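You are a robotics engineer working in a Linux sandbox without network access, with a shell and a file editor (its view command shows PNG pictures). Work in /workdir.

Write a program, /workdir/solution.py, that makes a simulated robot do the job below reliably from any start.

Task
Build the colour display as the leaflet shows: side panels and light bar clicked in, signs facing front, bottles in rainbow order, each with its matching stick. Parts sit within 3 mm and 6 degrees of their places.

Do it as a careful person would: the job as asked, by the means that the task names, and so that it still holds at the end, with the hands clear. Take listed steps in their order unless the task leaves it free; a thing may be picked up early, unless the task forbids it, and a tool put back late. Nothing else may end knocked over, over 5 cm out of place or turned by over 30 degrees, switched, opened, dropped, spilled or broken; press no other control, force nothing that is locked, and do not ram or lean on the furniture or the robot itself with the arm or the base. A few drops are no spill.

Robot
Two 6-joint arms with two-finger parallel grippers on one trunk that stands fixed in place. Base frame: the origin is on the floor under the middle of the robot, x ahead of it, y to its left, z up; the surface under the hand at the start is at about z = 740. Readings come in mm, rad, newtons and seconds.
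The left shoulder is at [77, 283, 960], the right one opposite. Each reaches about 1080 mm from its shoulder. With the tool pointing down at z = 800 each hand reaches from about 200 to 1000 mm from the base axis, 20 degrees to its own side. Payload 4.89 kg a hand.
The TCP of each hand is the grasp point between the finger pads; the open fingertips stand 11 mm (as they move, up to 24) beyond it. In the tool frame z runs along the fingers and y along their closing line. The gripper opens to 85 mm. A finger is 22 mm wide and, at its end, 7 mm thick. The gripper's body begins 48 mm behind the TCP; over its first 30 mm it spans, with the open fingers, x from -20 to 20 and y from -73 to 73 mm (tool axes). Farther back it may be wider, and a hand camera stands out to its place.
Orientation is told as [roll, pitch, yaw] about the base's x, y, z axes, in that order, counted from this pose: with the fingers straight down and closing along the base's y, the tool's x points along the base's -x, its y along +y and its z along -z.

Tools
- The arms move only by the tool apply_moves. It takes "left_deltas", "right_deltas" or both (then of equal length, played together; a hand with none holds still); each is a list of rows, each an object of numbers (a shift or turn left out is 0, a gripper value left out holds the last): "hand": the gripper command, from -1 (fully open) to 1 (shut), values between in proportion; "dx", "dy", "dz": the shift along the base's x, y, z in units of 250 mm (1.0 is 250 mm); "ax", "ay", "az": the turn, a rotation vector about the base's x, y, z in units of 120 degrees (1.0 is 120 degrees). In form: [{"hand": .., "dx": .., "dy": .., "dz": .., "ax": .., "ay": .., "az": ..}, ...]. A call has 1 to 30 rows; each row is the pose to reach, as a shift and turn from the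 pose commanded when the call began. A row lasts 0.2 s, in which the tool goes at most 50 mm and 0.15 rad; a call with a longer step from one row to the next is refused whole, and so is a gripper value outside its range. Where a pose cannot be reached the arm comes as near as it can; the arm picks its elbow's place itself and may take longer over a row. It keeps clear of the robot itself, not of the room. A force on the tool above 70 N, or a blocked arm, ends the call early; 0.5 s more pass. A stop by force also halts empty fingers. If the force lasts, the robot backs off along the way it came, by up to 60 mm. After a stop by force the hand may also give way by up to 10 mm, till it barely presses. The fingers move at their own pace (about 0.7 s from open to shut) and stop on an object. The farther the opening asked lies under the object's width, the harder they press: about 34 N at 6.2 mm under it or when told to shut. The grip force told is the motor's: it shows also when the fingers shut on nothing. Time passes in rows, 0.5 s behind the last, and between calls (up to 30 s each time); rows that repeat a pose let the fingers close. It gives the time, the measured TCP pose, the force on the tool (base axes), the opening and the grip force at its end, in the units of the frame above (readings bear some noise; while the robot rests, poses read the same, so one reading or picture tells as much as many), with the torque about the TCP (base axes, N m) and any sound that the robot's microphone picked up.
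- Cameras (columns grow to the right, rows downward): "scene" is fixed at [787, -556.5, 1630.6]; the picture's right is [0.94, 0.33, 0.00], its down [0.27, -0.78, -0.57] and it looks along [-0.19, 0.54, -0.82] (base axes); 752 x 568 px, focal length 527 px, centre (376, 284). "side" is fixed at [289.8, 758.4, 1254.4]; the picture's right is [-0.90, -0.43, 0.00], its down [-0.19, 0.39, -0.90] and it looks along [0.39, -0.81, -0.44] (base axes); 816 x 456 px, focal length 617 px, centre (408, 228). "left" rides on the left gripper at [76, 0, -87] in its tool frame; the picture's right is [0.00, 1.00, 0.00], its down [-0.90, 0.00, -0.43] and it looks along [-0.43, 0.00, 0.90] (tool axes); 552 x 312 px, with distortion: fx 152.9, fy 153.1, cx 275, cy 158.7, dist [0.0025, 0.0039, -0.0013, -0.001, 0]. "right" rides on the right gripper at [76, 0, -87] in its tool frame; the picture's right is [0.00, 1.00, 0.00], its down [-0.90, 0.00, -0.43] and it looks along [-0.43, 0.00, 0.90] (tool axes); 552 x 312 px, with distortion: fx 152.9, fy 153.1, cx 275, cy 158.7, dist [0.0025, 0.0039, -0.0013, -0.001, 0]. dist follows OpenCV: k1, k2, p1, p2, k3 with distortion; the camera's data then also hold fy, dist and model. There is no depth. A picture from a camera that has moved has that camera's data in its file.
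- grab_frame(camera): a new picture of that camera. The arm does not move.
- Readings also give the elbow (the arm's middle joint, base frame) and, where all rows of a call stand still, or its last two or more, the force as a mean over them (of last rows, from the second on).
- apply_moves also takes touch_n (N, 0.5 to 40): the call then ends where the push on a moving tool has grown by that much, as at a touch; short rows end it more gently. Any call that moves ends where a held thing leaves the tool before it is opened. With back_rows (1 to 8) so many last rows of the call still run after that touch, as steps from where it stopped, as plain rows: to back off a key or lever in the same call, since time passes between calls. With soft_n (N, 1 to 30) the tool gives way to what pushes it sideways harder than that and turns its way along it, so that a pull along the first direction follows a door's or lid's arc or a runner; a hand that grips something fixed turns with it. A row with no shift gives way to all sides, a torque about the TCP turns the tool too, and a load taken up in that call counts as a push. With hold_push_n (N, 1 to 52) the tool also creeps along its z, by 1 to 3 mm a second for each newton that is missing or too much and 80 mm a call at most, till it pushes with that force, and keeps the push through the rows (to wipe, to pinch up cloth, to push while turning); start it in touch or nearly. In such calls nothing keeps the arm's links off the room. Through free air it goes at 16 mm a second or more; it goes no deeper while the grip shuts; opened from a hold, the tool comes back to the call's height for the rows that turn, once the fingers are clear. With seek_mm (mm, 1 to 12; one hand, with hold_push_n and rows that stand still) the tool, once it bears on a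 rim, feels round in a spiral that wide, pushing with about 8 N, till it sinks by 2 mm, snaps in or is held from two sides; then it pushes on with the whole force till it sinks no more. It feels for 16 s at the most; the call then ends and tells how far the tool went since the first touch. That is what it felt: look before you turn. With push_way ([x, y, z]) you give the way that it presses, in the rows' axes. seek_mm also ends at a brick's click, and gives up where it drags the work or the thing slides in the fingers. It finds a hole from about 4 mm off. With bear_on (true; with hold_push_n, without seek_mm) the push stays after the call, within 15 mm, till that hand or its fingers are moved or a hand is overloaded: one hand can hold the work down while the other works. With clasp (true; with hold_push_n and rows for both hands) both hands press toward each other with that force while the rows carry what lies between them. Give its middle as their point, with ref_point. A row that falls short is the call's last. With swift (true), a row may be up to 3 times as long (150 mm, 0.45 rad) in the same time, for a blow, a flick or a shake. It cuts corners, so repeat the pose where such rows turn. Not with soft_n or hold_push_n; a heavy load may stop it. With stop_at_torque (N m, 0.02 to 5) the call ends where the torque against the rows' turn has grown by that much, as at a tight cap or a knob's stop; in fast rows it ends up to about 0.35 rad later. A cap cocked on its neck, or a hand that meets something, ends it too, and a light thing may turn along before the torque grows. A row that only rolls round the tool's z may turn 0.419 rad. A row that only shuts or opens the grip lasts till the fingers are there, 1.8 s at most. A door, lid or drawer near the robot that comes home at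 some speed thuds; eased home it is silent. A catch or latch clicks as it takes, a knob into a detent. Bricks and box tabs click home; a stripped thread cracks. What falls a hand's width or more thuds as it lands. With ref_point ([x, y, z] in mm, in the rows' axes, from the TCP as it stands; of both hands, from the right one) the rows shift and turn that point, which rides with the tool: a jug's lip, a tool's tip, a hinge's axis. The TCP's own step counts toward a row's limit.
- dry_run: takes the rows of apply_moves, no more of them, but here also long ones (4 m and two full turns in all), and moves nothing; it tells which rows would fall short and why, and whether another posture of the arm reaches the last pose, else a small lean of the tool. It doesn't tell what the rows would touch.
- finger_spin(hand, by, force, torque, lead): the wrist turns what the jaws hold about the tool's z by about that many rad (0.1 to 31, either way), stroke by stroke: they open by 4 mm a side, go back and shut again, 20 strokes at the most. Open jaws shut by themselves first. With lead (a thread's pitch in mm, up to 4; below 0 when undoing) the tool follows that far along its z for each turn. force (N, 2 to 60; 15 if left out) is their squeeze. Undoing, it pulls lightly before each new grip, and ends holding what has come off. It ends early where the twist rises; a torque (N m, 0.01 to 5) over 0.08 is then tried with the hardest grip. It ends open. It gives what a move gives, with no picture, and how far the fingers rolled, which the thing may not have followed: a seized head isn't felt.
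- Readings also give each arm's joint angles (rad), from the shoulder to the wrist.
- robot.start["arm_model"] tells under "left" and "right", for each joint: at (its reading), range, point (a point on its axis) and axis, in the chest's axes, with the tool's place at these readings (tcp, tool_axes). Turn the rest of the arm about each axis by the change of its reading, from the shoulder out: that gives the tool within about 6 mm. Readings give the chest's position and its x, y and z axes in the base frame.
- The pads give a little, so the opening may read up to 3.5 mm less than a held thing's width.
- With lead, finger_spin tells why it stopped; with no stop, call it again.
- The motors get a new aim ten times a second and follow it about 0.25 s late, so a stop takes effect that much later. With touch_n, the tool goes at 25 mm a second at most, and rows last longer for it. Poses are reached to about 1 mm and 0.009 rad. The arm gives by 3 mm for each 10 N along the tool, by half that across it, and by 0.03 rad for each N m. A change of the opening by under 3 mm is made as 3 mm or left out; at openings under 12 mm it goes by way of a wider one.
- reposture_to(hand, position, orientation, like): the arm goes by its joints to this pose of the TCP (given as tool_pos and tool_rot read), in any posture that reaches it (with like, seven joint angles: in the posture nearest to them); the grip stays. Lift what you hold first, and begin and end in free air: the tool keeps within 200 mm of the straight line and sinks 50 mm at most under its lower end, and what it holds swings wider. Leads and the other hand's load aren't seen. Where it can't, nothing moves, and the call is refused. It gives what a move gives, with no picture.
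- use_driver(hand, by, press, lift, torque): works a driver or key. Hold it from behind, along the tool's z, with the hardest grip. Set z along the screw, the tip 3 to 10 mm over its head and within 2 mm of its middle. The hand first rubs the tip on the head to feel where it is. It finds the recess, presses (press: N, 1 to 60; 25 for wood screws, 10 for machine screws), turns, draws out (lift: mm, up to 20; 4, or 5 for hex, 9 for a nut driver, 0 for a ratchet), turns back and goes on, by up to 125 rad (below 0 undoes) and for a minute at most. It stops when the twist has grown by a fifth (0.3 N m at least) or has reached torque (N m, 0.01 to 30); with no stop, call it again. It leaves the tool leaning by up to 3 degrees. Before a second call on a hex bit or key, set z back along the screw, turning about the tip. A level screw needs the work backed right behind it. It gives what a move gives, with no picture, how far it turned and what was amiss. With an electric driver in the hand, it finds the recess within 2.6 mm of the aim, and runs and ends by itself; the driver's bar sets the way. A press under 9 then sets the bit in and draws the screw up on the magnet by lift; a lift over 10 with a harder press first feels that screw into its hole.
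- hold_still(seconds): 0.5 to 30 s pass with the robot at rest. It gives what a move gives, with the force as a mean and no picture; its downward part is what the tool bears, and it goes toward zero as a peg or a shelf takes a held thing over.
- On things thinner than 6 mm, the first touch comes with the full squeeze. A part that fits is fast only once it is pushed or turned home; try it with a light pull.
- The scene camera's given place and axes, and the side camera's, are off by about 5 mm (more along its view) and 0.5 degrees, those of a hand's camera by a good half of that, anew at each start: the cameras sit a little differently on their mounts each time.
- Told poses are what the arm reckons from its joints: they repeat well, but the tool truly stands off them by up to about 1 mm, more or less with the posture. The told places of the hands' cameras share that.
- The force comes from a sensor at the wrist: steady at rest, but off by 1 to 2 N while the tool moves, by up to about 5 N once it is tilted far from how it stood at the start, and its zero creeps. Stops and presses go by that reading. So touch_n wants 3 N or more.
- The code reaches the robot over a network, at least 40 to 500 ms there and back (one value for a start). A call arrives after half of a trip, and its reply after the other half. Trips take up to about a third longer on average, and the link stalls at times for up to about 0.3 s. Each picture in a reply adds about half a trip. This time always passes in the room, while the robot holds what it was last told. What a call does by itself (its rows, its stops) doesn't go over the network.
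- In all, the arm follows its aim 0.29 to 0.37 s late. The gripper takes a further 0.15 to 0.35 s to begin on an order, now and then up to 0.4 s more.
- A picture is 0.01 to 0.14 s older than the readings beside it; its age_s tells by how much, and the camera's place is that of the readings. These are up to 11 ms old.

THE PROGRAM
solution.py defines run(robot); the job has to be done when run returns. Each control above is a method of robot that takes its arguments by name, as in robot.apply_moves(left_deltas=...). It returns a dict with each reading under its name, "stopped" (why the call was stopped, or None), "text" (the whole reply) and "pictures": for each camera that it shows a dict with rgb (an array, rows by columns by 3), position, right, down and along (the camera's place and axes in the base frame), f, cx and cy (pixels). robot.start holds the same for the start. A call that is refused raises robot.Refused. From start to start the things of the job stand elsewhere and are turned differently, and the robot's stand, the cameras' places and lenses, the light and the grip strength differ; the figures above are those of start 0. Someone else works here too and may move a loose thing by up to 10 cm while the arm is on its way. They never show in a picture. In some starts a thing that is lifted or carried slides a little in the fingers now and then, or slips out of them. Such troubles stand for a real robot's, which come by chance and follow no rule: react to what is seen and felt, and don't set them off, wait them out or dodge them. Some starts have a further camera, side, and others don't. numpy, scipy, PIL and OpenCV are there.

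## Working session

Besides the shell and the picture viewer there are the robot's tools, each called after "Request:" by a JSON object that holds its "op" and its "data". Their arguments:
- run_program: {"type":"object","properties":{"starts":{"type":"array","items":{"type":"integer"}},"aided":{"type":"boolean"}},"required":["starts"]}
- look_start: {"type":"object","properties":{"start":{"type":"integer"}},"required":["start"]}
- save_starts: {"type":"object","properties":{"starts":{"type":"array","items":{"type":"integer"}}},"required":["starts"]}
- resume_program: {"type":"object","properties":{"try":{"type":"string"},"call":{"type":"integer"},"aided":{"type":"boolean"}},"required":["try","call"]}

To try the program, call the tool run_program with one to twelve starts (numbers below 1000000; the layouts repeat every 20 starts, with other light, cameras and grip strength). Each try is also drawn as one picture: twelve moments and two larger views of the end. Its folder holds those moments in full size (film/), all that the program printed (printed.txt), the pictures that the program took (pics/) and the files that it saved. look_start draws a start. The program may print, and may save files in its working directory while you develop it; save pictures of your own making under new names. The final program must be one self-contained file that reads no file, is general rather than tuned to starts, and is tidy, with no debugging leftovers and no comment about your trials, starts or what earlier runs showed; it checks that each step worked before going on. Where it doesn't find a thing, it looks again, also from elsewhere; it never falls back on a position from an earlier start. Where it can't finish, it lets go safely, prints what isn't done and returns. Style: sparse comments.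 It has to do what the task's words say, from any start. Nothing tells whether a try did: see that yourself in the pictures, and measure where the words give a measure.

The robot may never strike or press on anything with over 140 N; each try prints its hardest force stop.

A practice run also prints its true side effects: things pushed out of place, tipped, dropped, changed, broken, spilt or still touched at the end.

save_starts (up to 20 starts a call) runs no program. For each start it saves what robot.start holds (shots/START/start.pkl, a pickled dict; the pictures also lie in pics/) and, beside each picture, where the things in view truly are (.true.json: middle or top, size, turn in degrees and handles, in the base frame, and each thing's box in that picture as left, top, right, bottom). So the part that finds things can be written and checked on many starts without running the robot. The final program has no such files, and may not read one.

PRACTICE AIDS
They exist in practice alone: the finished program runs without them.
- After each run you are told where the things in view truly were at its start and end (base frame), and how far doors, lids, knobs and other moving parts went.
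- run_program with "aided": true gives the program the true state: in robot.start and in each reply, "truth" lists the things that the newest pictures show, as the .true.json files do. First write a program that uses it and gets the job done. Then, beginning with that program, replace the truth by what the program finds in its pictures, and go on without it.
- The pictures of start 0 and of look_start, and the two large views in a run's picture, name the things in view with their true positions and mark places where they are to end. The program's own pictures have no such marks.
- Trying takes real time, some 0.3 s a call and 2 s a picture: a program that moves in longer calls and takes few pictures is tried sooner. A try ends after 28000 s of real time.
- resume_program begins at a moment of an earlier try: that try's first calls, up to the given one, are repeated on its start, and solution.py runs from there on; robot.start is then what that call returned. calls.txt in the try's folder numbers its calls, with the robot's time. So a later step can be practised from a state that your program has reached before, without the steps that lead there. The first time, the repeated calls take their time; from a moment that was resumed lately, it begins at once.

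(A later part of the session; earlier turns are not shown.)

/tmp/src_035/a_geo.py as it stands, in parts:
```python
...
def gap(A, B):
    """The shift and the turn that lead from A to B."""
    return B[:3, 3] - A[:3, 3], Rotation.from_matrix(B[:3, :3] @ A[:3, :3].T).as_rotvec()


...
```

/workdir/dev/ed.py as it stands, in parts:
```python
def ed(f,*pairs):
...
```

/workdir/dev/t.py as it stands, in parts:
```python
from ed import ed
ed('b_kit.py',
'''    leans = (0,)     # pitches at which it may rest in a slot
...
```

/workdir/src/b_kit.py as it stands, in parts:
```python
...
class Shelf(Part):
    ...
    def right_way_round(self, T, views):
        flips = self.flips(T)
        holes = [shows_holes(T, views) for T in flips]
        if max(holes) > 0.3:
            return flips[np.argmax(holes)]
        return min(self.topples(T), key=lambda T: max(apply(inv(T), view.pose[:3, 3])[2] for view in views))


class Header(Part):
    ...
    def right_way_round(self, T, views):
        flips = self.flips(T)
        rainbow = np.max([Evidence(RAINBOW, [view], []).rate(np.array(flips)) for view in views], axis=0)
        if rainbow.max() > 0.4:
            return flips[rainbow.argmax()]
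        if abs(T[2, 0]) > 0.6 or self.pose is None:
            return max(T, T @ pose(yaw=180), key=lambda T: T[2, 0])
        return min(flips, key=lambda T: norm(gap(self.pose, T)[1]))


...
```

```bash
cd /workdir; sed -n 1,420p src/e_job.py
```

```text
# ---------------------------------------------------------------- the job

# the leaflet leans behind the kit
BACKDROP = Shape([Solid(None, np.r_[grid((200, 340), across(480), 0), grid(340, across(480), 260)])])
BOARD = Shape([box(None, (-113, 172), (-387, 387), (-9, -1))])
FIELD = np.arange(-220, 225, 4), np.arange(-480, 480, 4)
OVER_BOARD = [(-30, -150, 175, -10), (90, 80, 175, 10), (-30, 200, 155, -10), (90, 270, 175, 0), (-30, 350, 155, -10)]
BEFORE_BOARD = [(-110, 330, 130, 10), (-130, 190, 110, 0), (-110, 60, 130, 10)]
FALLEN = [pose(yaw=yaw) @ pose(**side) for yaw in range(0, 360, 12)
          for side in ({}, {"roll": 90}, {"pitch": 90}, {"pitch": -90}, {"pitch": 180})]


class Job:
    def __init__(self, robot):
        self.robot = robot
        self.hands = [Hand(robot, "left"), Hand(robot, "right")]
        self.base = Part("base", BASE, None, (0, 0, 0), 0)
        self.parts = leaflet(self.base)
        self.board, self.holders, self.first_sight = [], [], None
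        self.done = set()

    # ---- getting about

    def other(self, hand):
        return self.hands[hand is self.hands[0]]

    def things(self, without=None):
        parts = [p for p in [self.base] + self.parts if p is not without and p.pose is not None]
        return [(p.shape, p.pose) for p in parts] + self.holders

    def ground(self, without, margin, extra=()):
        return Ground(self.things(without) + list(extra), self.base.pose[2, 3], margin)

    def travel(self, hand, goal, exact=True):
        """Goes to the goal by a low way that is clear of the known things. An inexact goal may be raised."""
        ground = self.ground(hand.part, 10, [(BACKDROP, self.base.pose)])
        body = np.r_[hand.shape.skin[::7], gripper(2 * round(hand.opening / 2)).skin[::7]]
        if hand.part:
            body = np.r_[hand.shape.skin[::7], apply(inv(hand.grip), hand.part.shape.skin[::3])]

        def lift(T):
            return max(0, ground.lift(apply(T, body)) + 20)

        if not exact:
            goal = moved(goal, UP * lift(goal))
        front, ways = -self.base.pose[:3, 0], []
        for first, last in product((0, 45, 90, 135) if hand.part else (0, 90), repeat=2):
            a, b = moved(hand.aim, first * front), moved(goal, last * front)
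            way = [hand.aim] + line(hand.aim, a, 12) + line(a, b, 12) + line(b, goal, 12)
            at = np.array([T[:3, 3] for T in way])
            run = np.r_[0, norm(np.diff(at[:, :2], axis=0), axis=1).cumsum()]
            needed = at[:, 2] + [lift(T) for T in way]
            heights = (needed - 2 * np.maximum(abs(run - run[:, None]) - 12, 0)).max(1)
            cost = len(way) * (heights.mean() - at[:, 2].min() + 40) + 10 * heights.max()
            ways.append((cost, [moved(T, UP * (z - T[2, 3])) for T, z in zip(way, heights)]))
        way = min(ways, key=lambda w: w[0])[1]
        path = line(hand.aim, way[0], 40) + [way[0]]
        for T, after in zip(way, way[1:] + way[-1:]):
            shift, turn = gap(path[-1], after)
            if norm(shift) > 40 or norm(turn) > 0.12 or T is way[-1]:
                path += line(path[-1], T, 45)
        hand.follow(path + [way[-1]] + line(way[-1], goal, 30) + [goal], exact)

    def park(self, hand):
        spot = self.base.pose @ pose((-130, 480 * hand.outward, 220)) @ DOWN
        if norm(gap(spot, hand.pose)[0]) > 50:
            self.travel(hand, spot, exact=False)

    def back_off(self, hand, by=60):
        hand.shift(UP * by)
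        hand.settle()

    def by_nearness(self, *poses):
        return sorted(self.hands, key=lambda h: max(norm(T[:2, 3] - h.shoulder) for T in poses) + 120 * h.dazzled)

    # ---- looking

    def view(self, hand, reply=None):
        reply = reply or self.robot.grab_frame(camera=hand.side)
        return View(reply["pictures"][hand.side], hand, [(h.shape, h.pose) for h in self.hands])

    def look(self, hand, at, pitch=-10, yaw=0):
        """A picture with the shut fingers at this place in the base's frame."""
        hand.opening = 0
        self.travel(hand, self.base.pose @ pose(at, pitch=pitch, yaw=yaw) @ DOWN, exact=False)
        return self.view(hand)

    def look_round(self, hand, part, offsets):
        points = apply(inv(self.base.pose) @ part.pose, part.shape.skin)
        top = np.r_[points[:, :2].mean(0), points[:, 2].max()]
        return [self.look(hand, top + (x, y * hand.outward, z), yaw=yaw * hand.outward) for x, y, z, yaw in offsets]

    def survey(self, hand, spots=OVER_BOARD):
        self.park(self.other(hand))
        return [self.look(hand, (x, y * hand.outward, z), pitch) for x, y, z, pitch in spots]

    def find_base(self):
        views = [self.view(hand, self.robot.start) for hand in self.hands]
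        places = grid(np.arange(300, 1000, 10), np.arange(-500, 500, 10), 765)
        for x in (500, 700, None):
            found = Evidence(BASE, views, []).search(
                places, [pose(yaw=yaw) for yaw in range(-90, 90, 10)], (5, 5, 0, 0, 0, 3))
            fits = [refine(BASE, found[0][0] @ pose(yaw=yaw), [view], [], (8, 8, 8, 0, 0, 3))
                    for view in views for yaw in (0, 180)]
            T, share = max(fits, key=lambda f: f[1])
            if share > 0.6:
                self.base.pose = T
                return
            for hand in self.hands if x else ():
                hand.follow(line(hand.aim, pose((x, 200 * hand.outward, 1080)) @ DOWN, 40), exact=False)
                views.append(self.view(hand))
        raise Failed("the base isn't to be seen")

    def calibrate(self, hand):
        self.park(self.other(hand))
        side = hand.outward
        views = [self.look(hand, (0, 100 * side, 215), 15)]
        self.base.pose = refine(BASE, self.base.pose, views, [], (8, 8, 8, 0, 0, 3), reaches=(7, 4, 2))[0]
        for rise in (0, 25):
            spots = [(0, 50 * side, 22, 0), (10, -20 * side, -25, 0), (0, 60, 0, 90), (0, -60, 0, -90)]
            views += [self.look(hand, (x, y, 100 + rise), pitch, yaw) for x, y, pitch, yaw in spots]
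            self.base.pose, share = calibrate(hand, views, self.base.pose)
            hand.dazzled = np.mean([view.dazzled for view in views]) > 0.5
            if share > (0.35 if hand.dazzled else 0.7):
                return views
        raise Failed("the %s camera doesn't show the base clearly" % hand.side)

    def measure(self, part, T, views):
        """The pose near T that fits the pictures best, and the share of its edges that they show."""
        others = self.things(part)
        if tilt(T) > 12 or abs(T[2, 3] - self.base.pose[2, 3] - part.stand) > 3.5:
            T, share = refine(part.shape, T, views, others, (3, 3, 3, 8, 8, 4 * part.play[2]), T @ pose(part.pivot))
            axis = max(np.r_[T[:3, :3].T, -T[:3, :3].T], key=lambda a: a[2])
            pivot = pose(apply(T, part.pivot))
            flat = moved(pivot, turn=np.cross(axis, UP)) @ inv(pivot) @ T
            return favour_first([refine(part.shape, flat, views, others, (2, 2, 2, 0.5, 0.5, 3), pivot), (T, share)],
                                0.05)
        upright = pose((*T[:2, 3], self.base.pose[2, 3] + part.stand), yaw=heading(T))
        starts = [upright @ pose((0, 0, 0), *lean) for lean in part.leans]
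        return favour_first([refine(part.shape, T, views, others, (2, 2, 0.3, *part.play)) for T in starts])

    def evidence(self, part, shape, views):
        before = None if part.home is None else Evidence(shape, *self.first_sight)
        return Evidence(shape, views, [thing for thing in self.things(part) if thing[0].marks], before)

    def standing(self, part, views):
        """Fits and ratings of the part as it stands somewhere on the board."""
        level = part.stand + part.shape.marks[0][2][:, 2].mean()
        evidence = self.evidence(part, part.shape, views)
        guesses = evidence.search(
            apply(self.base.pose, grid(*FIELD, level)), [self.base.pose @ pose(yaw=yaw) for yaw in part.turns],
            (3, 3, 0, 0, 0, 3 * (len(part.turns) > 1)))
        guesses = [T @ pose(yaw=yaw) for T, rating in guesses[:2] if rating > 0.2 for yaw in {0, 180} & {*part.turns}]
        return [(*self.measure(part, T, views), evidence.rate(T[None])[0]) for T in guesses]

    def lying(self, part, views):
        """Fits and ratings of the part in any pose in which it rests on something."""
        ground, places = self.ground(part, 5), apply(self.base.pose, grid(*FIELD, np.arange(-7, 200, 5)))
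        places = places[ground.depths(places) > -max(40, 10 + np.median(part.size))]
        places = places[::13 if isinstance(part, Header) else 1]
        for shape in (part.shape, *part.other_looks):
            evidence = self.evidence(part, shape, views)
            guesses = [evidence.roam(*guess) for guess in evidence.search(places, FALLEN, (3, 3, 3, 10, 10, 10))]
            fits = [self.close_in(part, T, views) for T, rating in guesses if rating > 0.25]
            if shape is part.shape:
                fits += [self.measure(part, part.seat @ pose(at), views)
                         for at in ((0, 0, 0), *grid((0, 4, 8), 0, part.depth))]
            for T, share in fits:
                floating = ramp(ground.fall(apply(T, shape.skin)), 12, 14)
                yield T, share, evidence.rate(np.array(part.flips(T))).max() - 0.05 - 0.4 * floating

    def close_in(self, part, T, views, by=0):
        """Measures from a guess, which may be the wrong way round or slid along the part; `by` favours the guess."""
        T, share = favour_first([self.measure(part, self.measure(part, T, views)[0], views) for T in part.flips(T)], by)
        if share > 0.25 and part.size[1] > 100:
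            slides = sorted(range(-42, 43, 7), key=abs)
            T = favour_first([self.measure(part, T @ pose((0, y, 0)), views) for y in slides], by)[0]
        return favour_first([self.measure(part, T, views) for T in part.flips(T)], by) if share > 0.15 else (T, share)

    def buried(self, part, T):
        """The share of the part that this pose puts inside other things or under the table."""
        points = apply(T, part.shape.skin[::5])
        inside = points[:, 2] < self.base.pose[2, 3] - 12
        for shape, S in self.things(part) + self.board:
            for solid in shape.solids:
                inside |= (apply(inv(S), points) @ solid.planes[:, :3].T + solid.planes[:, 3]).max(1) < -1.5
        return inside.mean()

    def spot(self, part, views, fallen, least):
        """Seeks the part all over the board; tells whether it was found."""
        found = [*self.standing(part, views), *(self.lying(part, views) if fallen else ())]
        found = [f for f in found if f[2] > 0.1 and self.buried(part, f[0]) < 0.42]
        T, share, rating = max(found, key=lambda f: f[1] + f[2], default=(None, 0, 0))
        part.found = share + rating > least
        if part.found:
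            part.pose = part.right_way_round(T, views)
        return part.found

    def take_stock(self):
        self.find_base()
        views, surveys = [], []
        for hand in self.hands:
            views += self.calibrate(hand)
            surveys += self.survey(hand)
        self.board = [(BOARD, self.base.pose)]
        for part in sorted(self.parts, key=lambda p: -len(p.shape.skin)):
            if not self.spot(part, views + surveys, False, 0.55):
                self.attempt(self.seek, part, 1)
            if part.found and part.holder:
                self.holders.append((part.holder, part.pose))
        panels = [p for p in self.parts[:2] if p.found]
        for panel, T in zip(panels, sorted((p.pose for p in panels), key=lambda T: T[1, 3])):
            panel.pose = T
        self.first_sight = surveys, [thing for thing in self.things() if thing[0].marks]

    def seek(self, part):
        """Finds a part that isn't where it was: first round there, then everywhere."""
        views = []
        if part.pose is not None:
            hand = self.by_nearness(part.pose)[0]
            self.park(self.other(hand))
            x, y, _ = apply(inv(self.base.pose) @ part.pose, part.middle)
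            views += [self.look(hand, (x + dx, y + dy * hand.outward, 130), yaw=yaw * hand.outward)
                      for dx, dy, yaw in ((-30, -90, 0), (80, -20, 0), (60, 50, -90), (0, 90, 0))]
            self.follow_board(views, self.base)
            if self.spot(part, views, True, 1):
                return
        views += [view for hand in self.hands for view in self.survey(hand, OVER_BOARD + BEFORE_BOARD)]
        if not self.spot(part, views, True, 0.8):
            part.tries -= 3
            raise Failed("it isn't to be seen")

    def follow_board(self, views, on):
        """The base slides easily and takes along what is on it."""
        others = self.things(self.base)
        T, share = refine(BASE, self.base.pose, views, others, (2, 2, 0.4, 0, 0, 0.3))
        if share < 0.6:
            T, share = favour_first([(T, share), refine(BASE, self.base.pose, views, others, (8, 8, 0.4, 0, 0, 3),
                                                        reaches=(12, 8, 5, 3, 2, 1.5))])
        if share > 0.4:
            slide = T @ inv(self.base.pose)
            for part in self.done | {self.base}:
                part.pose = slide @ part.pose
        if on is not self.base:
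            T, share = refine(on.shape, on.pose, views, self.things(on), (1, 1, 0.4, 0, 0, 0.2))
            if share > 0.4:
                on.pose = T

    def inspect_grip(self, hand):
        """Has the other hand look at how the held part sits in the fingers; gives the views."""
        part, eye = hand.part, self.other(hand)
        views = [self.view(hand)]
        x, y, z = apply(inv(self.base.pose) @ part.pose, part.middle)
        eye.opening = 0
        for dx, dy, roll, pitch in ((-20, 165, -25, 0), (-130, 130, -20, -20)):
            at = (x + dx, y + dy * eye.outward, z + 50)
            self.travel(eye, self.base.pose @ pose(at, roll * eye.outward, pitch) @ DOWN, exact=False)
            views.append(self.view(eye))
        self.park(eye)
        self.follow_board(views, part.on)
        self.fit_grip(hand, views, (2, 0.2, 3, 0.4, 4, 0.2), (0, -6, 6), 0.35)
        if part.home is not None and hand.reaches(moved(part.home @ hand.grip, 60 * UP)):
            hand.source = part.home @ hand.grip
        if part.on is not self.base and not self.check(part.on, views):
            self.done.discard(part.on)
            raise Failed("the %s has come off" % part.on.name)
        return views

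    def fit_grip(self, hand, views, spread, turns, least):
        """Fits how the held part sits in the fingers; it may have slid down or turned between them."""
        part, pads = hand.part, hand.pose @ pose((0, 0, 12))
        guesses = [(pads @ pose(pitch=turn) @ inv(pads) @ part.pose, spread) for turn in turns]
        guesses += [(moved(part.pose, -slide * UP), np.maximum(spread, (0, 0, 2, 0, 0, 0))) for slide in (4, 8, 12, 16)]
        others, wide = self.things(part), np.multiply(spread, (4, 1, 3, 1, 1, 1))
        fits = [refine(part.shape, T, views, others, spread, pads, (3, 2, 1.5, 1.5)) for T, spread in guesses]
        if len(views) > 1:
            fits += [refine(part.shape, T, views, others, wide, pads, (14, 10, 7, 4, 2, 1.5)) for T, _ in guesses[::3]]
        T, share = favour_first(fits)
        if share > least:
            part.pose, hand.grip = T, inv(T) @ hand.pose

    # ---- taking

    def plan(self, part):
        """A hand, a turn of the part's frame and a grip that serve both where it stands and at its seat."""
        ground = self.ground(part, 0)
        opened, roomy = (gripper(2 * round(part.width / 2) + more).skin for more in (8, 14))
        for hand in self.by_nearness(part.pose, part.seat) if tilt(part.pose) < 40 else ():
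            self.park(self.other(hand))
            options = []
            for turn, grip in product(part.alike, part.grips):
                take, put = part.pose @ pose(yaw=turn) @ grip, part.seat @ grip
                twists = [heading(T @ DOWN) + 20 * hand.outward for T in (take, put)]
                cost = (50 * max(0, ground.lift(apply(take, roomy))) + 3 * tilt(grip @ DOWN)
                        + max(map(abs, twists)) + 2 * abs(turn) * (turn < 180))
                if ground.lift(apply(take, opened)) < 8 and (part.missed(take) < 2 or tilt(part.pose) < 8):
                    options.append((cost, turn, grip, take, put))
            for _, turn, grip, take, put in sorted(options, key=lambda o: o[0])[:3]:
                if hand.reaches(moved(take, 45 * UP), take, blend(take, moved(put, 90 * UP), 0.5),
                                moved(put, (part.depth + 25) * UP), put):
                    return hand, turn, grip
        return None

    def take(self, part):
        """Looks at the part from close by and grips it, unless it turns out to be in its seat."""
        plan = self.plan(part)
        if not plan:
            return self.take_fallen(part)
        hand, turn, grip = plan
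        part.pose = part.pose @ pose(yaw=turn)
        aside = -90 if abs(grip[1, 1]) > 0.5 else 0
        views = self.look_round(hand, part, [(-10, aside, 60, 0)])
        hand.opening = part.width + 14
        self.travel(hand, part.pose @ moved(grip, 60 * UP), exact=False)
        views.append(self.view(hand))
        self.follow_board(views, self.base)
        T, share = self.measure(part, part.pose, views)
        if share < (0.2 if hand.dazzled else 0.7 if isinstance(part, Shelf) else 0.42):
            raise Failed("it isn't where it was")
        part.pose, part.home = T, T if part.home is None else part.home
        if part.in_seat() and not part.clicks:
            return None
        if tilt(T) < 3:
            square = pose(apply(T, (0, 0, grip[2, 3] - 12)), yaw=heading(T)) @ pose((0, 0, 12 - grip[2, 3]))
            grip = inv(T) @ square @ grip
        part.misses.append(T @ grip)
        above = T @ moved(grip, 40 * UP)
        hand.follow(line(hand.aim, above, 20) + [above])
        if hand.shift(-40 * T[:3, 2], 5, touch_n=8):
            raise Failed("the fingers met something")
        hand.close_on(part, grip, part.width)
        if isinstance(part, Shelf) and self.measure(part, T, [self.view(hand)])[1] < 0.6 * share:
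            hand.let_go()
            raise Failed("it was moved")
        hand.shift(20 * UP, 6)
        return hand

    def take_fallen(self, part):
        """Picks up a part that lies, and passes it to the other hand's proper grip."""
        giver = self.by_nearness(part.pose)[0]
        taker = self.other(giver)
        self.park(taker)
        views = self.look_round(giver, part, [(70, 20, 60, -90), (50, -20, 70, 0), (-70, 40, 45, 0), (-40, -60, 60, 0)])
        T, share = self.close_in(part, part.pose, views, 0.04)
        if share < 0.3:
            raise Failed("it isn't where it was")
        part.pose = part.right_way_round(T, views)
        for place, yaw, path in self.ways_to_raise(part):
            if giver.reaches(moved(path[0], 60 * UP), *path[::3], path[-1]):
                self.raise_edge(giver, part, place, yaw, path)
                return self.bring(giver)
        for _, tool, width, askew, T, meeting, grip in self.ways_to_pass(giver, part)[:30]:
            path = [moved(tool, 60 * UP), tool]
            if grip is None and giver.reaches(*path):
                self.pinch(giver, part, T, tool, width, askew)
                giver.source = self.roomy_place(giver)
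                part.shunts += 1
                raise Failed("it had to be laid where there is more room")
            if (grip is not None and giver.reaches(*path, meeting @ inv(T) @ tool)
                    and taker.reaches(meeting @ grip @ pose((0, 0, -250)))):
                self.pinch(giver, part, T, tool, width, askew)
                return self.pass_over(giver, meeting, grip)
        part.shunts += 1
        self.drag(giver, part)
        raise Failed("it had to be drawn to where there is more room")

    def approach(self, hand, part, tool):
        """Feels along the tool to a little beyond this pose; gives the length of that way and whether it touched."""
        ground, back = self.ground(part, 5), 35
        while back < 140 and ground.lift(apply(tool @ pose((0, 0, -back)), gripper(hand.opening).skin)) > -10:
            back += 10
        part.misses.append(tool)
        self.travel(hand, tool @ pose((0, 0, -back)))
        return back, hand.shift((back + 4) * tool[:3, 2], 2.2, touch_n=4)

    def pinch(self, hand, part, T, tool, width, askew):
        """Grips the part just over what it lies on and lifts it."""
        hand.opening = 2 * round(width / 2) + 8
        back, touched = self.approach(hand, part, tool)
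        if touched:
            hand.shift(-tool[:3, 2] * (0.4 + fingertip(width) - fingertip(width + 8)))
        hand.close_on(part, inv(T) @ hand.pose, width, 1.5 if askew else None)
        self.lift_out(hand, (35 - back) * tool[:3, 2] + 25 * UP, 7.5)

    def lift_out(self, hand, by, margin):
        """Lifts the held part and draws it out from under the shelf."""
        part = hand.part
        hand.shift(by, 6)
        near, = self.surroundings(part, (0,))
        roof = Ground([thing for thing in self.things(part) if thing[0] is SHELF], 0, margin)
        body = np.r_[apply(part.pose, part.shape.skin[::3]), apply(hand.pose, hand.shape.skin[::10])]

        def cost(way):
            bumps = [max(0, near.lift(body + share * way)) for share in np.linspace(0.2, 1, 7)]
            return 100 * (roof.lift(body + way) > 15) + 10 * np.mean(bumps) + 0.3 * norm(way)

        ways = [apply(pose(yaw=yaw), (length, 0, 0)) for length in range(0, 76, 15) for yaw in range(0, 360, 45)]
        hand.shift(min(ways, key=cost), 3, touch_n=3)
        hand.settle()

    def ways_to_raise(self, part):
        """Paths that slip a finger under an edge and raise it till the part lies along the fingers, best first.

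        Each comes after its place on the rim and the tool's turn.
        """
        (near, wide), body, starts = self.surroundings(part, (0, 5)), gripper(HOOK).skin[::3], []
        for place, slant, depth, yaw in product(part.rims(), range(0, 56, 5), (14, 8, 3), (0, 180)):
            rim = part.pose @ place
            tool = hook(rim, slant, depth, yaw)
            if tilt(tool @ DOWN) < 57 and near.lift(apply(tool, body)) < 1 and part.missed(place) < 2:
                tight = np.clip(wide.lift(apply(tool, body)) + 2, 0, (8, 200)) @ (4, 1.5)
                cost = (slant + 8 * max(0, slant - 38) - 3 * depth + tight + 70 * abs(rim[2, 0])
                        + 0.2 * abs(heading(tool @ DOWN)) + 0.5 * abs(apply(inv(place), part.middle)[0]))
                starts.append((cost + 80 * part.missed(place), place, slant, depth, yaw))
        for _, place, slant, depth, yaw in sorted(starts, key=lambda s: s[0])[:80]:
            T, rim, steps, jammed = part.pose, part.pose @ place, slant // 5, 0
            path = [hook(rim, slant, depth, yaw)]
            for step in range(steps):
```

```bash
cd /workdir; sed -n 420,814p src/e_job.py; cat src/z_dev.py
```

```text
            for step in range(steps):
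                path.append(hook(T @ place, slant - 5 * step, depth + (28 - depth) * step / steps, yaw))
                core = apply(T, part.core)
                foot = pose(core[(near.depths(core).clip(max=-2) + 0.05 * core @ rim[:3, 2]).argmax()])
                T = moved(foot, turn=np.radians(5) * rim[:3, 0]) @ inv(foot) @ T
                jammed = max(jammed, (near.depths(apply(T, part.core)) > 8).mean())
            path.append(T @ place @ pose((0, part.width / 2 + 4, 4), yaw=yaw))
            if jammed < 0.02 and max(near.lift(apply(tool, body)) for tool in path) < 1:
                yield place, yaw, path

    def raise_edge(self, hand, part, place, yaw, path):
        part.misses.append(place)
        hand.opening, inward = HOOK, (part.pose @ place)[:3, 2]
        before = moved(path[0], -7 * inward)
        touched = self.approach(hand, part, before)[1]
        path = [moved(T, gap(before, hand.aim)[0] + 0.6 * touched * UP) for T in [before] + path]
        hand.play([T for a, b in zip(path, path[1:]) for T in line(a, b, 5)], touch_n=15)
        hand.close_on(part, place @ pose((0, part.width / 2, 0), yaw=yaw), part.width)
        self.lift_out(hand, 15 * UP, 20)

    def ways_to_drag(self, part):
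        """Shifts that take the part past everything to where the fingers have room, each after its cost."""
        near, wide = self.surroundings(part, (0, 5))
        core = apply(part.pose, part.core)
        core = core[near.depths(core) <= max(0, np.median(near.depths(core)))]
        pinches = [(apply(tool, gripper(2 * round(np.ptp(points[:, 1]) / 2) + 8).skin[::7]), lever)
                   for tool, points, lever, _ in list(part.pinches())[::3]]
        pinches += [(apply(hook(part.pose @ place, 38, 3), gripper(HOOK).skin[::7]), 0) for place in part.rims()]
        along, ways = unit(part.pose[:3, part.size.argmax()] * (1, 1, 0)), []
        for yaw, length in product(range(0, 360, 30), (25, 45, 70, 100)):
            way = apply(pose(yaw=yaw), length * along)
            bump = max(near.lift(core + share * way) for share in np.linspace(0, 1, 12))
            tight = min((8 * max(0, wide.lift(body + way)) + 0.3 * lever for body, lever in pinches), default=0)
            outside = abs(apply(inv(self.base.pose), core + way)[:, :2] - (5, 0)) > (170, 420)
            ways.append((40 * max(0, bump) + tight + 200 * outside.mean() + 0.2 * length
                         + 100 * part.missed(moved(part.pose, 25 * unit(way))), way))
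        return sorted(ways, key=lambda w: w[0])

    def drag(self, hand, part):
        """Sets the shut fingertips on a part that can't be pinched and draws it into the open."""
        ground, own = self.surroundings(part, (0,))[0], Ground([(part.shape, part.pose)], 0, 0)
        skin, body = apply(part.pose, part.shape.skin), gripper(0).skin[::5]
        top, ways, options = skin[own.depths(skin) < 0.5], self.ways_to_drag(part)[:5], []
        for at, yaw, pitch in product(top[::1 + len(top) // 60], (0, 90 * hand.outward), (0, -20, -40)):
            tool = pose(at, pitch=pitch) @ pose(yaw=-yaw) @ DOWN @ pose((0, 0, -fingertip(0)))
            tool = moved(tool, UP * own.lift(apply(tool, body)))
            options += [(cost + norm(at - top.mean(0)) - pitch / 2 + 30 * part.missed(tool), tool, way)
                        for cost, way in ways
                        if max(ground.lift(apply(tool, body) + share * way) for share in np.linspace(0, 1, 8)) < 0]
        for _, tool, way in sorted(options, key=lambda o: o[0])[:10]:
            if hand.reaches(moved(tool, 60 * UP), tool, moved(tool, way)):
                part.misses.append(moved(part.pose, 25 * unit(way)))
                hand.opening = 0
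                self.approach(hand, part, tool)
                hand.shift(way, 3, hold_push_n=4, push_way=[0, 0, -1])
                return hand.settle()
        raise Failed("it lies where the fingers can't get at it")

    def surroundings(self, part, margins):
        level = self.base.pose[2, 3]
        return [Ground(self.things(part) + self.board + [(BACKDROP, self.base.pose)] * (margin > 0),
                       level - 10, margin, level + 68) for margin in margins]

    def roomy_place(self, hand):
        """The tool's pose for laying the held part on a free piece of the board."""
        part = hand.part
        grounds = [self.ground(part, margin) for margin in (2.5, 10, 17.5)]
        body = np.r_[apply(inv(hand.grip), part.shape.skin[::5]), hand.shape.skin[::20]]
        lay = hand.source @ inv(hand.grip)
        x, y = lay[:2, part.size.argmax()]
        along_board = np.degrees(np.arctan(x / (y + 1e-9)))
        drop = self.base.pose[2, 3] - apply(hand.source, body)[:, 2].min()
        middle = apply(lay, part.middle)
        tools = [pose((*spot[:2], middle[2] + drop), yaw=yaw) @ pose(-middle) @ hand.source for yaw in (0, along_board)
                 for spot in apply(self.base.pose, grid(np.arange(-100, 131, 5), np.arange(-300, 301, 20), 0))]
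        tools.sort(key=lambda T: 0.03 * norm(gap(hand.source, T)[0])
                   + np.clip([g.lift(apply(T, body)) for g in grounds], 0, 5) @ (20, 5, 3))
        return next((T for T in tools[:60:6] if hand.reaches(moved(T, 60 * UP), T)), hand.source)

    def ways_to_pinch(self, part):
        """Pinches for which there is room, best first: cost, the tool's pose, the width, how askew it is."""
        grounds, ways = self.surroundings(part, (0, 2.5, 5)), []
        for (pinch, points, lever, askew), yaw, aside in product(part.pinches(), (0, 180), (0, -2.5, 2.5)):
            tool, width = pinch @ pose((0, aside, 0), yaw=yaw), np.ptp(points[:, 1])
            body = apply(tool, gripper(2 * round(width / 2) + 8).skin[::3])
            lift = max(0, grounds[0].lift(body))
            held = apply(inv(moved(pinch, UP * lift)) @ pinch, points)
            held = held[(abs(held[:, 0]) < 11) & (held[:, 2] < fingertip(width + 4))]
            touching = min((side * held[:, 1] > width / 2 - 1).sum() for side in (-1, 1))
            if touching > 2:
                tight = np.clip([g.lift(body) - lift for g in grounds[1:]], 0, 8) @ (10, 5)
                tool = moved(tool, UP * lift)
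                cost = (tilt(tool @ DOWN) + 70 * abs(tool[2, 1]) + 0.2 * abs(heading(tool @ DOWN)) + 4 * lift + tight
                        + 600 / touching + 4 * abs(aside) + 0.5 * lever + 100 * part.missed(tool))
                ways.append((cost, tool, width, askew))
        return sorted(ways, key=lambda w: w[0])

    def ways_to_pass(self, giver, part):
        """The pinches, each with the part's frame now and at the meeting and the next grip (None: lay it aside)."""
        ground, ways = self.ground(part, 10), []
        for cost, tool, width, askew in self.ways_to_pinch(part)[:250]:
            if (askew < 0.25) == (part.shunts % 2 == 0):
                ways.append((cost + 250 * (1 + part.shunts), tool, width, askew, part.pose, None, None))
            for turn, grip in product(part.alike[::max(1, len(part.alike) // 8)], part.grips + part.halfway):
                T = part.pose @ pose(yaw=turn)
                meeting, awkward = self.meeting(giver, part, inv(T) @ tool, grip, ground)
                if askew < 0.25 and awkward < 250:
                    ways.append((cost + awkward + 200 * askew, tool, width, askew, T, meeting, grip))
        return sorted(ways, key=lambda w: w[0])

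    def meeting(self, giver, part, held, grip, ground):
        """A pose of the part in which both tools point down and at each other, and how awkward it is."""
        a, b = held[:3, 2], grip[:3, 2]
        # a little askew, so that half a turn of the giver's wrist stays short of its stop
        sideways = unit(np.array([0.2, -giver.outward, 0]))
        T = np.eye(4)
        if abs(a @ b) > 0.99:
            return T, np.inf
        T[:3, :3] = Rotation.align_vectors([-UP, sideways], [unit(a + b), unit(a - b)])[0].as_matrix()
        T[:3, 3] = (self.base.pose[0, 3] - 110, 0, self.base.pose[2, 3] + 90) - apply(T, (held + grip)[:3, 3] / 2)
        hands = [apply(T @ g, gripper(20).skin[::20]) for g in (held, grip)]
        T[2, 3] += max(0, ground.lift(np.concatenate(hands + [apply(T, part.shape.skin[::10])])) + 30)
        room = cKDTree(hands[0]).query(hands[1])[0].min()
        twist, lean = (max(abs(angle(T @ g @ DOWN)) for g in (held, grip)) for angle in (heading, tilt))
        return T, (40 * max(0, 13 - room) + 3 * max(0, twist - 120) + 40 * max(0, lean - 56) + 60 * abs(a @ b)
                   + tilt(grip @ DOWN))

    def take_over(self, giver, taker, grip):
        part = giver.part
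        views = [self.view(taker), self.view(giver)]
        pads = giver.pose @ pose((0, 0, 20))
        guesses = [part.pose, Evidence(part.shape, views, []).climb(part.pose, (1.5, 0.3, 1.5, 2, 5, 1), pads)[0]]
        guesses += [moved(part.pose, slide * pads[:3, 0]) for slide in across(39, 12)]
        T = favour_first([refine(part.shape, T, views, [], (2, 1, 2, 4, 6, 2), pads) for T in guesses], 0.08)[0]
        giver.grip = inv(T) @ giver.pose
        before = T @ grip @ pose((0, 0, -45))
        taker.follow(line(taker.aim, before, 20) + line(before, T @ grip, 10))
        taker.close_on(part, grip, part.width_in(grip))

    def pass_over(self, giver, meeting, grip):
        part, taker = giver.part, self.other(giver)
        self.travel(giver, meeting @ giver.grip)
        taker.opening = opening = part.width_in(grip) + 24
        self.travel(taker, part.pose @ grip @ pose((0, 0, -70)))
        for tries_left in (2, 1, 0):
            try:
                self.take_over(giver, taker, grip)
                break
            except Failed:
                taker.shift(-60 * taker.aim[:3, 2])
                taker.open(opening)
                if not tries_left:
                    raise
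        taker.source = pose(giver.source[:3, 3], yaw=heading(giver.source @ DOWN)) @ DOWN
        giver.let_go()
        giver.open(giver.width + 6)
        giver.shift(-60 * giver.aim[:3, 2])
        self.park(giver)
        return self.bring(taker)

    def bring(self, hand):
        """Passes a part on till a hand has it from above, and brings it over its seat; gives that hand."""
        part = hand.part
        if tilt(hand.grip @ DOWN) > 45:
            ground = self.ground(part, 10)
            ways = [(*self.meeting(hand, part, hand.grip, grip, ground), grip) for grip in part.grips + part.halfway]
            meeting, _, grip = min(ways, key=lambda way: way[1])
            return self.pass_over(hand, meeting, grip)
        self.travel(hand, moved(part.seat @ hand.grip, (part.depth + 30) * UP))
        views = self.inspect_grip(hand)
        if isinstance(part, Header):
            T = part.right_way_round(part.pose, views)
            if norm(gap(T, part.pose)[1]) > 1:
                part.pose, hand.grip = T, inv(T) @ hand.pose
                return self.bring(hand)
        return hand

    # ---- putting

    def height(self, part):
        return gap(part.seat, part.pose)[0][2]

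    def aim_foot(self, hand, offset, height):
        """The pose to command for the foot to be at this offset from its seat, given how the tool truly tilts."""
        part = hand.part
        foot = hand.aim[:3, 3] + hand.pose[:3, :3] @ inv(hand.grip)[:3, 3]
        shift = apply(part.seat, (*offset, 0)) - foot
        return moved(hand.aim, (*shift[:2], height - self.height(part)))

    def hover(self, hand):
        part = hand.part
        return moved(part.seat @ pose(pitch=part.lean_in) @ hand.grip, (part.depth + 20) * UP)

    def lower(self, hand, offset, start):
        """Feels down at this offset from the seat; gives the height over it at which the part stops."""
        hand.play(line(hand.aim, self.aim_foot(hand, offset, start), 10))
        hand.feel(self.height(hand.part) + hand.part.sink)
        return self.height(hand.part)

    def feel_in(self, hand):
        """Dabs the part round its seat, likeliest place first, till it sinks in; False if it doesn't."""
        part = hand.part
        offsets = grid(across(3, 31), across(3, 31), 0)[:, :2]
        covers = np.prod(ramp(0.55, abs(offsets[:, None] - offsets), 0.5), axis=2)
        doubt = 1.9 - 1.0 * abs(hand.grip[:2, 1])
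        belief = (1 + norm(offsets / doubt, axis=1) ** 2) ** -2.5
        start = self.height(part)
        for _ in range(9):
            height = self.lower(hand, offsets[(covers @ belief).argmax()], start)
            if height < part.depth - 3:
                return True
            if height > part.depth + 2:
                break
            missed = apply(inv(part.seat), part.pose[:3, 3])[:2]
            belief *= 1 - 0.9 * covers[norm(offsets - missed, axis=1).argmin()]
            start = height + 4
        return False

    def put(self, hand):
        part = hand.part
        self.travel(hand, self.hover(hand))
        views = [self.view(hand)]
        self.follow_board(views, part.on)
        if isinstance(part, (Stick, Bottle, Shelf)):
            self.fit_grip(hand, views, (0.5, 0.15, 0.3, 1, 0.7, 0.2), (0,), 0.5)
        hand.clicked = False
        for _ in range(4):
            hand.play(line(hand.aim, self.hover(hand), 20))
            if self.feel_in(hand):
                return
            self.back_off(hand, 20)
            self.inspect_grip(hand)
        raise Failed("it doesn't go in")

    def click_in(self, hand):
        part = hand.part
        if part.sink > 0 and not hand.clicked:
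            hand.press(24)
            hand.shift(UP * gap(hand.aim, hand.pose)[0], 5)
        hand.let_go()
        part.pose = part.seat
        self.back_off(hand)
        for y in (0, -50, 50) if isinstance(part, Bar) else (0, 0):
            if not hand.clicked:
                hand.opening = 0
                self.travel(hand, part.seat @ pose((0, y, 2 * part.middle[2] + 40), yaw=heading(hand.grip @ DOWN))
                            @ DOWN)
                hand.feel(25)
                proud = apply(inv(part.seat) @ hand.pose, (0, 0, fingertip(0)))[2] - 2 * part.middle[2]
                if abs(proud) > 5:
                    raise Failed("it isn't in its seat")
                hand.press(50)
                self.back_off(hand)

    def release(self, hand):
        part = hand.part
        if part.clicks:
            return self.click_in(hand)
        if part.sink > 0 and self.height(part) > 2:
            hand.shift(-UP * (self.height(part) + 3), 1.5, touch_n=10)
        hand.let_go()
        part.pose = part.seat
        hand.shift(70 * (-hand.aim[:3, 2] if isinstance(part, Sign) else UP))
        hand.settle()

    def mount(self, part):
        if not part.found:
            self.seek(part)
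        part.found = False
        hand = None if part.in_seat() and not part.clicks else self.take(part)
        if not hand:
            return True
        self.put(hand)
        self.release(hand)
        return (self.check(part, [self.view(hand)])
                or self.check(part, self.look_round(hand, part, [(-40, 60, 70, 0), (-40, -60, 70, 0)])))

    def stand_up(self, part):
        """Sweeps a part that leans in its slot upright, against the slot's wall, without gripping it."""
        hand = self.by_nearness(part.seat)[0]
        self.park(self.other(hand))

        def at(x, rise=0):
            tips = part.seat @ pose((x, 0, height + rise), pitch=pitch)
            return tips @ pose(yaw=-yaw * hand.outward) @ DOWN @ pose((0, 0, -fingertip(narrow)))

        for bias in (0, -1, 1, 0):
            height, pitch, yaw, hand.opening, narrow, strokes = part.sweeps[0]
            self.travel(hand, at(0.5, 32))
            views = [self.view(hand)]
            self.follow_board(views, part.on)
            if self.check(part, views) and part.straight():
                return True
            if abs((inv(part.seat) @ part.pose)[1, 2]) > 0.06:
                height, pitch, yaw, hand.opening, narrow, strokes = part.sweeps[-1]
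                self.travel(hand, at(0.5, 32))
            hand.follow([at(0.5, 20)] * 2)
            if not hand.feel(20, 4):
                hand.open(narrow)
                for x in np.add(strokes, bias):
                    hand.play(line(hand.aim, at(x), 1 if narrow < 10 else 2) + [at(x)], touch_n=4)
                hand.open(narrow + 10)
            self.back_off(hand, 29)
        return False

    def check(self, part, views):
        """Whether the pictures show the part in its seat."""
        others = self.things(part)
        fits = [refine(part.shape, part.seat @ pose((0, 0, 5), *lean) @ pose((0, 0, -5)), views, others,
                       (0.4, 0.4, 0.3, 0.7, 0.7, 0.2), reaches=(2, 1.5)) for lean in part.leans]
        part.pose, share = max(fits, key=lambda f: f[1])
        return part.clicks or (share > 0.25 and part.in_seat())

    def free_hands(self):
        """Sets whatever is held down where it came from and raises the hands."""
        for hand, other in (self.hands, self.hands[::-1]):
            if hand.part:
                with suppress(Failed):
                    self.park(other)
                    self.travel(hand, moved(hand.source, 30 * UP))
                with suppress(Failed):
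                    hand.feel(200, 3)
                    hand.let_go()
            if hand.pose[2, 3] < self.base.pose[2, 3] + 200:
                self.back_off(hand)

    def attempt(self, action, part, tries):
        for _ in range(tries):
            try:
                if action(part):
                    return True
            except (Failed, self.robot.Refused) as trouble:
                print("%s: %s" % (part.name, trouble))
                self.free_hands()
        return False

    def review(self):
        """Looks the display over and strikes off the parts that turn out not to be in their seats."""
        views = []
        for hand in self.hands:
            self.park(self.other(hand))
            views += [self.look(hand, (x, y * hand.outward, z)) for x, y, z in ((-10, 50, 210), (-60, 170, 170))]
        self.follow_board(views, self.parts[3] if self.parts[3] in self.done else self.base)
        self.done = {part for part in self.done if self.check(part, views)}

    def install(self, part):
        """Mounts the part, after what it rests on, while they have tries left; tells whether it is done."""
        needs = self.parts[:2] if isinstance(part, Shelf) else {part.on} - {self.base}
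        while part not in self.done and part.tries > 0 and all(map(self.install, needs)):
            part.tries -= 1
            if self.attempt(self.mount, part, 1):
                self.done.add(part)
        return part in self.done

    def assemble(self):
        for part in self.parts:
            part.tries = 7
        for _, step in groupby(self.parts, lambda p: (type(p), p.on)):
            step = [part for part in step if part not in self.done]
            for part in step:
                self.install(part)
            if step and isinstance(step[0], Stick):
                for part in self.parts:
                    if part in self.done and part.sweeps and part.on is step[0].on:
                        self.attempt(self.stand_up, part, 2)

    def build(self):
        for hand in self.hands:
            hand.settle()
        self.take_stock()
        for _ in range(3):
            self.assemble()
            for part in self.parts:
                if part in self.done and part.sweeps and not part.straight():
                    self.attempt(self.stand_up, part, 2)
            self.review()
            if not self.amiss():
                break
        for hand in self.hands:
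            self.park(hand)

    def amiss(self):
        return [part.name for part in self.parts if not (part in self.done and part.straight())]


def run(robot):
    job = Job(robot)
    try:
        job.build()
    except (Failed, robot.Refused) as trouble:
        print("Stopped:", trouble)
        if job.base.pose is not None:
            job.free_hands()
    missing = job.amiss()
    print("Not done: " + ", ".join(missing) if missing else "The display is built.")


# ---- development overlay
import pickle, time, traceback
np.set_printoptions(precision=2,suppress=True,linewidth=200)
LOG=open('log.txt','w'); ST=dict(t=0,truth={},job=None,n=0); SH=[]
def log(*a): print('%.0f'%ST['t'],*a,file=LOG,flush=True)
def e6(T): return np.r_[T[:3,3],Rotation.from_matrix(T[:3,:3]).as_euler('xyz',degrees=True)].round(1)
def tname(p): return {'shelf':'upper display shelf'}.get(p.name,p.name.replace(' bottle',' tester bottle').replace(' stick',' tester stick'))
def err(p,T=None):
    t=ST['truth'].get(tname(p)); T=p.pose if T is None else T
    if not t or T is None: return ''
    return 'ERR %s tilt %s/%.1f'%((apply(T,p.middle)-t['centre']).round(1),t['tilt'],tilt(T))
def wrap(cls,name,after=None,before=None):
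    f=getattr(cls,name)
    def g(s,*a,**k):
        if before: before(s,*a,**k)
        r=f(s,*a,**k)
        if after: after(r,s,*a,**k)
        return r
    setattr(cls,name,g)
def truth(r):
    held=[tname(h.part) for h in ST['job'].hands if h.part] if ST['job'] else []
    for t in r.get('truth') or []:
        o=ST['truth'].get(t['name'])
        if o and t['name'] not in held and (norm(np.subtract(o['centre'],t['centre']))>2.5 or abs(o['tilt']-t['tilt'])>2): log('  MOVED',t['name'],np.subtract(t['centre'],o['centre']),t['yaw'],t['tilt'])
        ST['truth'][t['name']]=t
def onread(s,r):
    ST['t']=r['t']; s.F=np.array(r[s.side+'_wrist_force']); truth(r)
    x=[l[:110] for l in r['text'].split('\n') if not l.startswith(('left','right','chest','t:')) and 'as much as was asked' not in l and 'stops so far' not in l]
    if x and r['t']: log('  SAYS',s.side,*x)
wrap(Hand,'read',before=onread)
def rel(p): return e6(inv(ST['job'].base.pose)@p.pose) if p.pose is not None else None
_view=Job.view
def view(s,hand,reply=None):
    reply=reply or s.robot.grab_frame(camera=hand.side); truth(reply)
    p=dict(reply['pictures'][hand.side]); p.update(name=len(SH),cam=hand.side,tp=hand.pose[:3,3],tR=hand.pose[:3,:3],w=hand.width,hands={g.side:(g.pose,g.width) for g in s.hands},truth=list(ST['truth'].values()),t=ST['t'],poses={q.name:q.pose for q in [s.base]+s.parts},mounts={g.side:(g.mount,g.balance) for g in s.hands})
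    p['rgb']=cv2.imencode('.jpg',np.ascontiguousarray(np.asarray(p['rgb'],np.uint8)[...,::-1]),[1,96,cv2.IMWRITE_JPEG_SAMPLING_FACTOR,cv2.IMWRITE_JPEG_SAMPLING_FACTOR_444])[1].tobytes()
    SH.append(p); v=_view(s,hand,reply); v.name=p['name']; return v
Job.view=view
_refine=refine
def refine(shape,T,views,*a,**k):
    r=_refine(shape,T,views,*a,**k); who=[f.name for f in traceback.extract_stack() if f.name[0]!='<' and f.name!='g'][-2]
    if 'spot' not in [f.name for f in traceback.extract_stack()] or r[1]>.5: log('    fit',who,shape.solids[0].colour,[v.name for v in views][:4],e6(inv(T)@r[0]),'%.2f'%r[1])
    return r
wrap(Job,'calibrate',lambda r,s,h:log('CAL',h.side,e6(s.base.pose),e6(h.mount),h.balance,h.dazzled))
wrap(Job,'spot',lambda r,s,p,*a:log('SPOT',p.name,r,rel(p),err(p)))
wrap(Evidence,'search',lambda r,s,*a:log('    search',[(e6(T).round().tolist(),round(float(q),2)) for T,q in r[:3]]))
wrap(Job,'mount',before=lambda s,p:log('MOUNT',p.name,rel(p)))
wrap(Job,'stand_up',before=lambda s,p:log('SWEEP',p.name,err(p)))
wrap(Job,'seek',before=lambda s,p:log('SEEK',p.name))
wrap(Job,'check',lambda r,s,p,v:log('  CHECK',p.name,r,e6(inv(p.seat)@p.pose),err(p)))
wrap(Hand,'close_on',lambda r,s,p,g,*a:log('  GRIP',s.side,p.name,s.width,rel(p),e6(g@DOWN),err(p)))
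wrap(Hand,'let_go',before=lambda s,*a:s.part and log('  LETGO',s.part.name,e6(inv(s.part.seat)@s.part.pose),s.F,err(s.part)))
wrap(Hand,'play',lambda r,s,p,**k:r and not s.part and log('  STOP',s.side,s.F,gap(p[-1],s.pose)[0]))
wrap(Hand,'press',lambda r,s,f:log('  PRESS',f,s.F,s.pose[:3,3]))
wrap(Hand,'reaches',lambda r,s,*p:r or log('  NOREACH',s.side,[e6(T@DOWN).round().tolist() for T in (p[0],p[-1])]))
wrap(Hand,'arrived',lambda r,s,g:r or log('  OFF',s.side,e6(g@DOWN),*gap(g,s.pose),s.F))
wrap(Job,'lower',lambda r,s,h,o,st:log('  DAB',h.part.name,o,e6(inv(h.part.seat)@h.part.pose),h.F,err(h.part)))
wrap(Job,'inspect_grip',lambda r,s,h:log('  INSPECT',h.part.name,e6(h.grip@DOWN),err(h.part)))
wrap(Job,'fit_grip',lambda r,s,h,*a:log('  HELD',h.part.name,e6(h.grip@DOWN),err(h.part)))
wrap(Job,'build',before=lambda s:ST.update(job=s))
_free=Job.free_hands
def free(s): log('TROUBLE',traceback.format_exc().strip().split('\n')[-1][:200],[f.name for f in traceback.extract_tb(__import__('sys').exc_info()[2]) if f.name!='g']); _free(s)
Job.free_hands=free
_att=Job.attempt
def att(s,action,part,tries):
    def safe(p):
        try: return action(p)
        except (Failed,s.robot.Refused): raise
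        except Exception: log('BUG',*traceback.format_exc().split('\n')[-5:]); raise Failed('BUG')
    return _att(s,safe,part,tries)
Job.attempt=att
_print=print; SAID=set()
def print(*a,**k):
    if 'file' in k or a[0] not in SAID: SAID.add(a[0]); _print(*a,**k)
_run=run
def run(robot):
    try: _run(robot)
    except Exception: log('BUG',*traceback.format_exc().split('\n')[-5:]); print('BUG')
    finally: log('END',{k.replace(' tester',''):t['tilt'] for k,t in ST['truth'].items() if t['tilt']>1}); log('CPU',time.process_time()); pickle.dump(SH,open('shots.pkl','wb'))
def _w(w): return [round(w[0]),'w%.0f a%.1f'%w[2:4],e6(w[1]@DOWN).round()]+(['ASIDE'] if w[6] is None else [e6(w[5]@inv(w[4])@w[1]@DOWN).round(),e6(w[5]@w[6]@DOWN).round()])
wrap(Job,'ways_to_pass',lambda r,s,g,p:log('  WAYS',g.side,rel(p),len(r),*(_w(r[0]) if r else [])))
wrap(Job,'roomy_place',lambda r,s,h:log('  WAYS aside',e6(inv(s.base.pose)@r@inv(h.grip))))
wrap(Hand,'shift',lambda r,s,by,*a,**k:'hold_push_n' in k and log('  WAYS drag',by,r,e6(inv(ST['job'].base.pose)@s.pose@DOWN),s.F))
wrap(Job,'raise_edge',before=lambda s,h,p,pl,yaw,path:log('  WAYS raise',h.side,pl[:3,3].round(),e6(inv(p.pose@pl)@path[0]).round(),e6(path[0]@DOWN).round(),len(path)))
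__import__('warnings').filterwarnings('ignore','Gimbal')
```

```bash
cd /workdir; cat dev/stock.py; cat dev/ed.py; cat dev/hs.py; ls runs 2>/dev/null | tail -5; ls | head -50
```

```text
exec(open('dev/hs.py').read())
HOME={'header sign':(148,-278),'front sign':(94,-278),'light bar':(43,-278),'right side panel':(105,230),'left side panel':(105,300),**{c+' bottle':p for c,p in BOT.items()},**{c+' stick':p for c,p in STK.items()}}
for run in sys.argv[1:]:
    try: V=load2(run)
    except Exception as e: print(run,'x'); continue
    n=max(k for k,v in V.items() if v.poses['shelf'] is None); vs=[V[k] for k in range(2,n+1)]
    j=J.__new__(J); j.base=PARTS['base']; j.base.pose=V[n].poses['base']; j.parts=[p for p in PARTS.values() if p is not j.base]; j.holders=[]; j.board=[(BOARD,j.base.pose)]
    for p in j.parts: p.pose=p.home=None
    out=[]; t=time.time()
    for p in sorted(j.parts,key=lambda p:-len(p.shape.skin)):
        f=[f for f in j.standing(p,vs) if f[2]>.1 and j.buried(p,f[0])<.42]
        if not f: out.append((0,p.name,0,0,999)); continue
        T,a,b=max(f,key=lambda f:f[1]+f[2]); p.pose=p.right_way_round(T,vs)
        if p.holder: j.holders.append((p.holder,p.pose))
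        r=inv(j.base.pose)@p.pose
        e=norm(apply(T,p.middle)-vs[-1].truth['upper display shelf']['centre']) if p.name=='shelf' else min(norm(r[:2,3]-HOME[k]) for k in HOME if k[-10:]==p.name[-10:])
        if p.name=='header sign' and abs(heading(r))>5: e=500
        out.append((a+b,p.name,a,b,e))
    print(run,'dazzled' if any(v.dazzled for v in vs) else '','%.0fs'%(time.time()-t),['%s %.2f+%.2f'%o[1:4] for o in sorted(out)[:3]],'BAD',['%s %.2f+%.2f %.0f'%o[1:] for o in out if o[4]>3.5],flush=True)
def ed(f,*pairs):
    p='/workdir/src/'+f; s=open(p).read()
    for a,b in zip(pairs[::2],pairs[1::2]):
        if isinstance(a,tuple):
            assert s.count(a[0])==1,(s.count(a[0]),a[0]); i=s.index(a[0]); j=s.index(a[1],i+1) if a[1] else len(s); s=s[:i]+b+s[j:]
        else:
            assert s.count(a)==1,(s.count(a),a); s=s.replace(a,b)
    open(p,'w').write(s)
import sys; sys.path.insert(0,'dev')
exec(open('dev/h.py').read())
CACHE={}
def setup(run,ids,firstrun=None):
    for r in (run,firstrun or run):
        if r not in CACHE: CACHE[r]=load2(r)
    V,V0=CACHE[run],CACHE[firstrun or run]; first=V0[22].poses
    j=J.__new__(J); j.base=PARTS['base']; j.parts=[p for p in PARTS.values() if p is not j.base]
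    for n,T in V[ids[0]].poses.items(): PARTS[n].pose=T
    j.holders=[(p.holder,first[p.name]) for p in j.parts if p.holder and first[p.name] is not None]; j.board=[(BOARD,first['base'])]; j.first_sight=[V0[k] for k in (7,8,9,10,11,17,18,19,20,21)],[(PARTS[n].shape,T) for n,T in first.items() if T is not None]
    for p in j.parts: p.home=first[p.name]
    return j,[V[k] for k in ids]
037_start44
038_start2
038_start3
038_start6
038_start9
__pycache__
dev
pics
runs
shots
solution.py
src
start0
v
```

```bash
cd /workdir; python3 - <<'E'
import sys; sys.path.insert(0,'dev')
from ed import ed
ed('b_kit.py','if max(holes) > 0.3:','if max(holes) > 0.4:',
'if rainbow.max() > 0.4:','if rainbow.max() > 0.55:',
'if abs(T[2, 0]) > 0.6 or self.pose is None:','if abs(T[2, 0]) > 0.6:',
'        return min(flips, key=lambda T: norm(gap(self.pose, T)[1]))','        return T if self.pose is None else min(flips, key=lambda T: norm(gap(self.pose, T)[1]))')
E
bash dev/mk.sh src/z_dev.py; ls runs | grep -E '^03[3-8]'; df -h /workdir | tail -1; (timeout 500 python3 dev/stock.py $(ls runs | grep -E '^035' | head -4) > /tmp/s1.txt &  timeout 500 python3 dev/stock.py $(ls runs | grep -E '^038') > /tmp/s2.txt; wait); cat /tmp/s1.txt /tmp/s2.txt
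```

```text
1794 solution.py
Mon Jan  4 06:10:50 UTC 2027
033_start35
034_start35
035_start40
035_start41
035_start42
035_start43
035_start44
035_start46
035_start47
035_start49
036_start41
037_start44
038_start2
038_start3
038_start6
038_start9
/dev/vda        252G  4.3G   77G   6% /
035_start40  28s ['red stick 0.58+0.33', 'green stick 0.53+0.48', 'purple stick 0.63+0.46'] BAD []
035_start41  27s ['red stick 0.58+0.36', 'green stick 0.55+0.51', 'purple stick 0.63+0.47'] BAD []
035_start42  27s ['red stick 0.50+0.36', 'green stick 0.47+0.53', 'purple stick 0.57+0.44'] BAD []
035_start43  26s ['red stick 0.61+0.36', 'green stick 0.55+0.51', 'orange stick 0.62+0.49'] BAD []
038_start2 dazzled 28s ['red stick 0.57+0.27', 'pink stick 0.56+0.31', 'yellow stick 0.61+0.34'] BAD []
038_start3  27s ['red stick 0.62+0.39', 'green stick 0.55+0.52', 'purple stick 0.62+0.47'] BAD []
038_start6  28s ['red stick 0.68+0.38', 'green stick 0.58+0.54', 'blue stick 0.61+0.55'] BAD []
038_start9  29s ['red stick 0.60+0.29', 'green stick 0.49+0.48', 'blue stick 0.58+0.50'] BAD []
```

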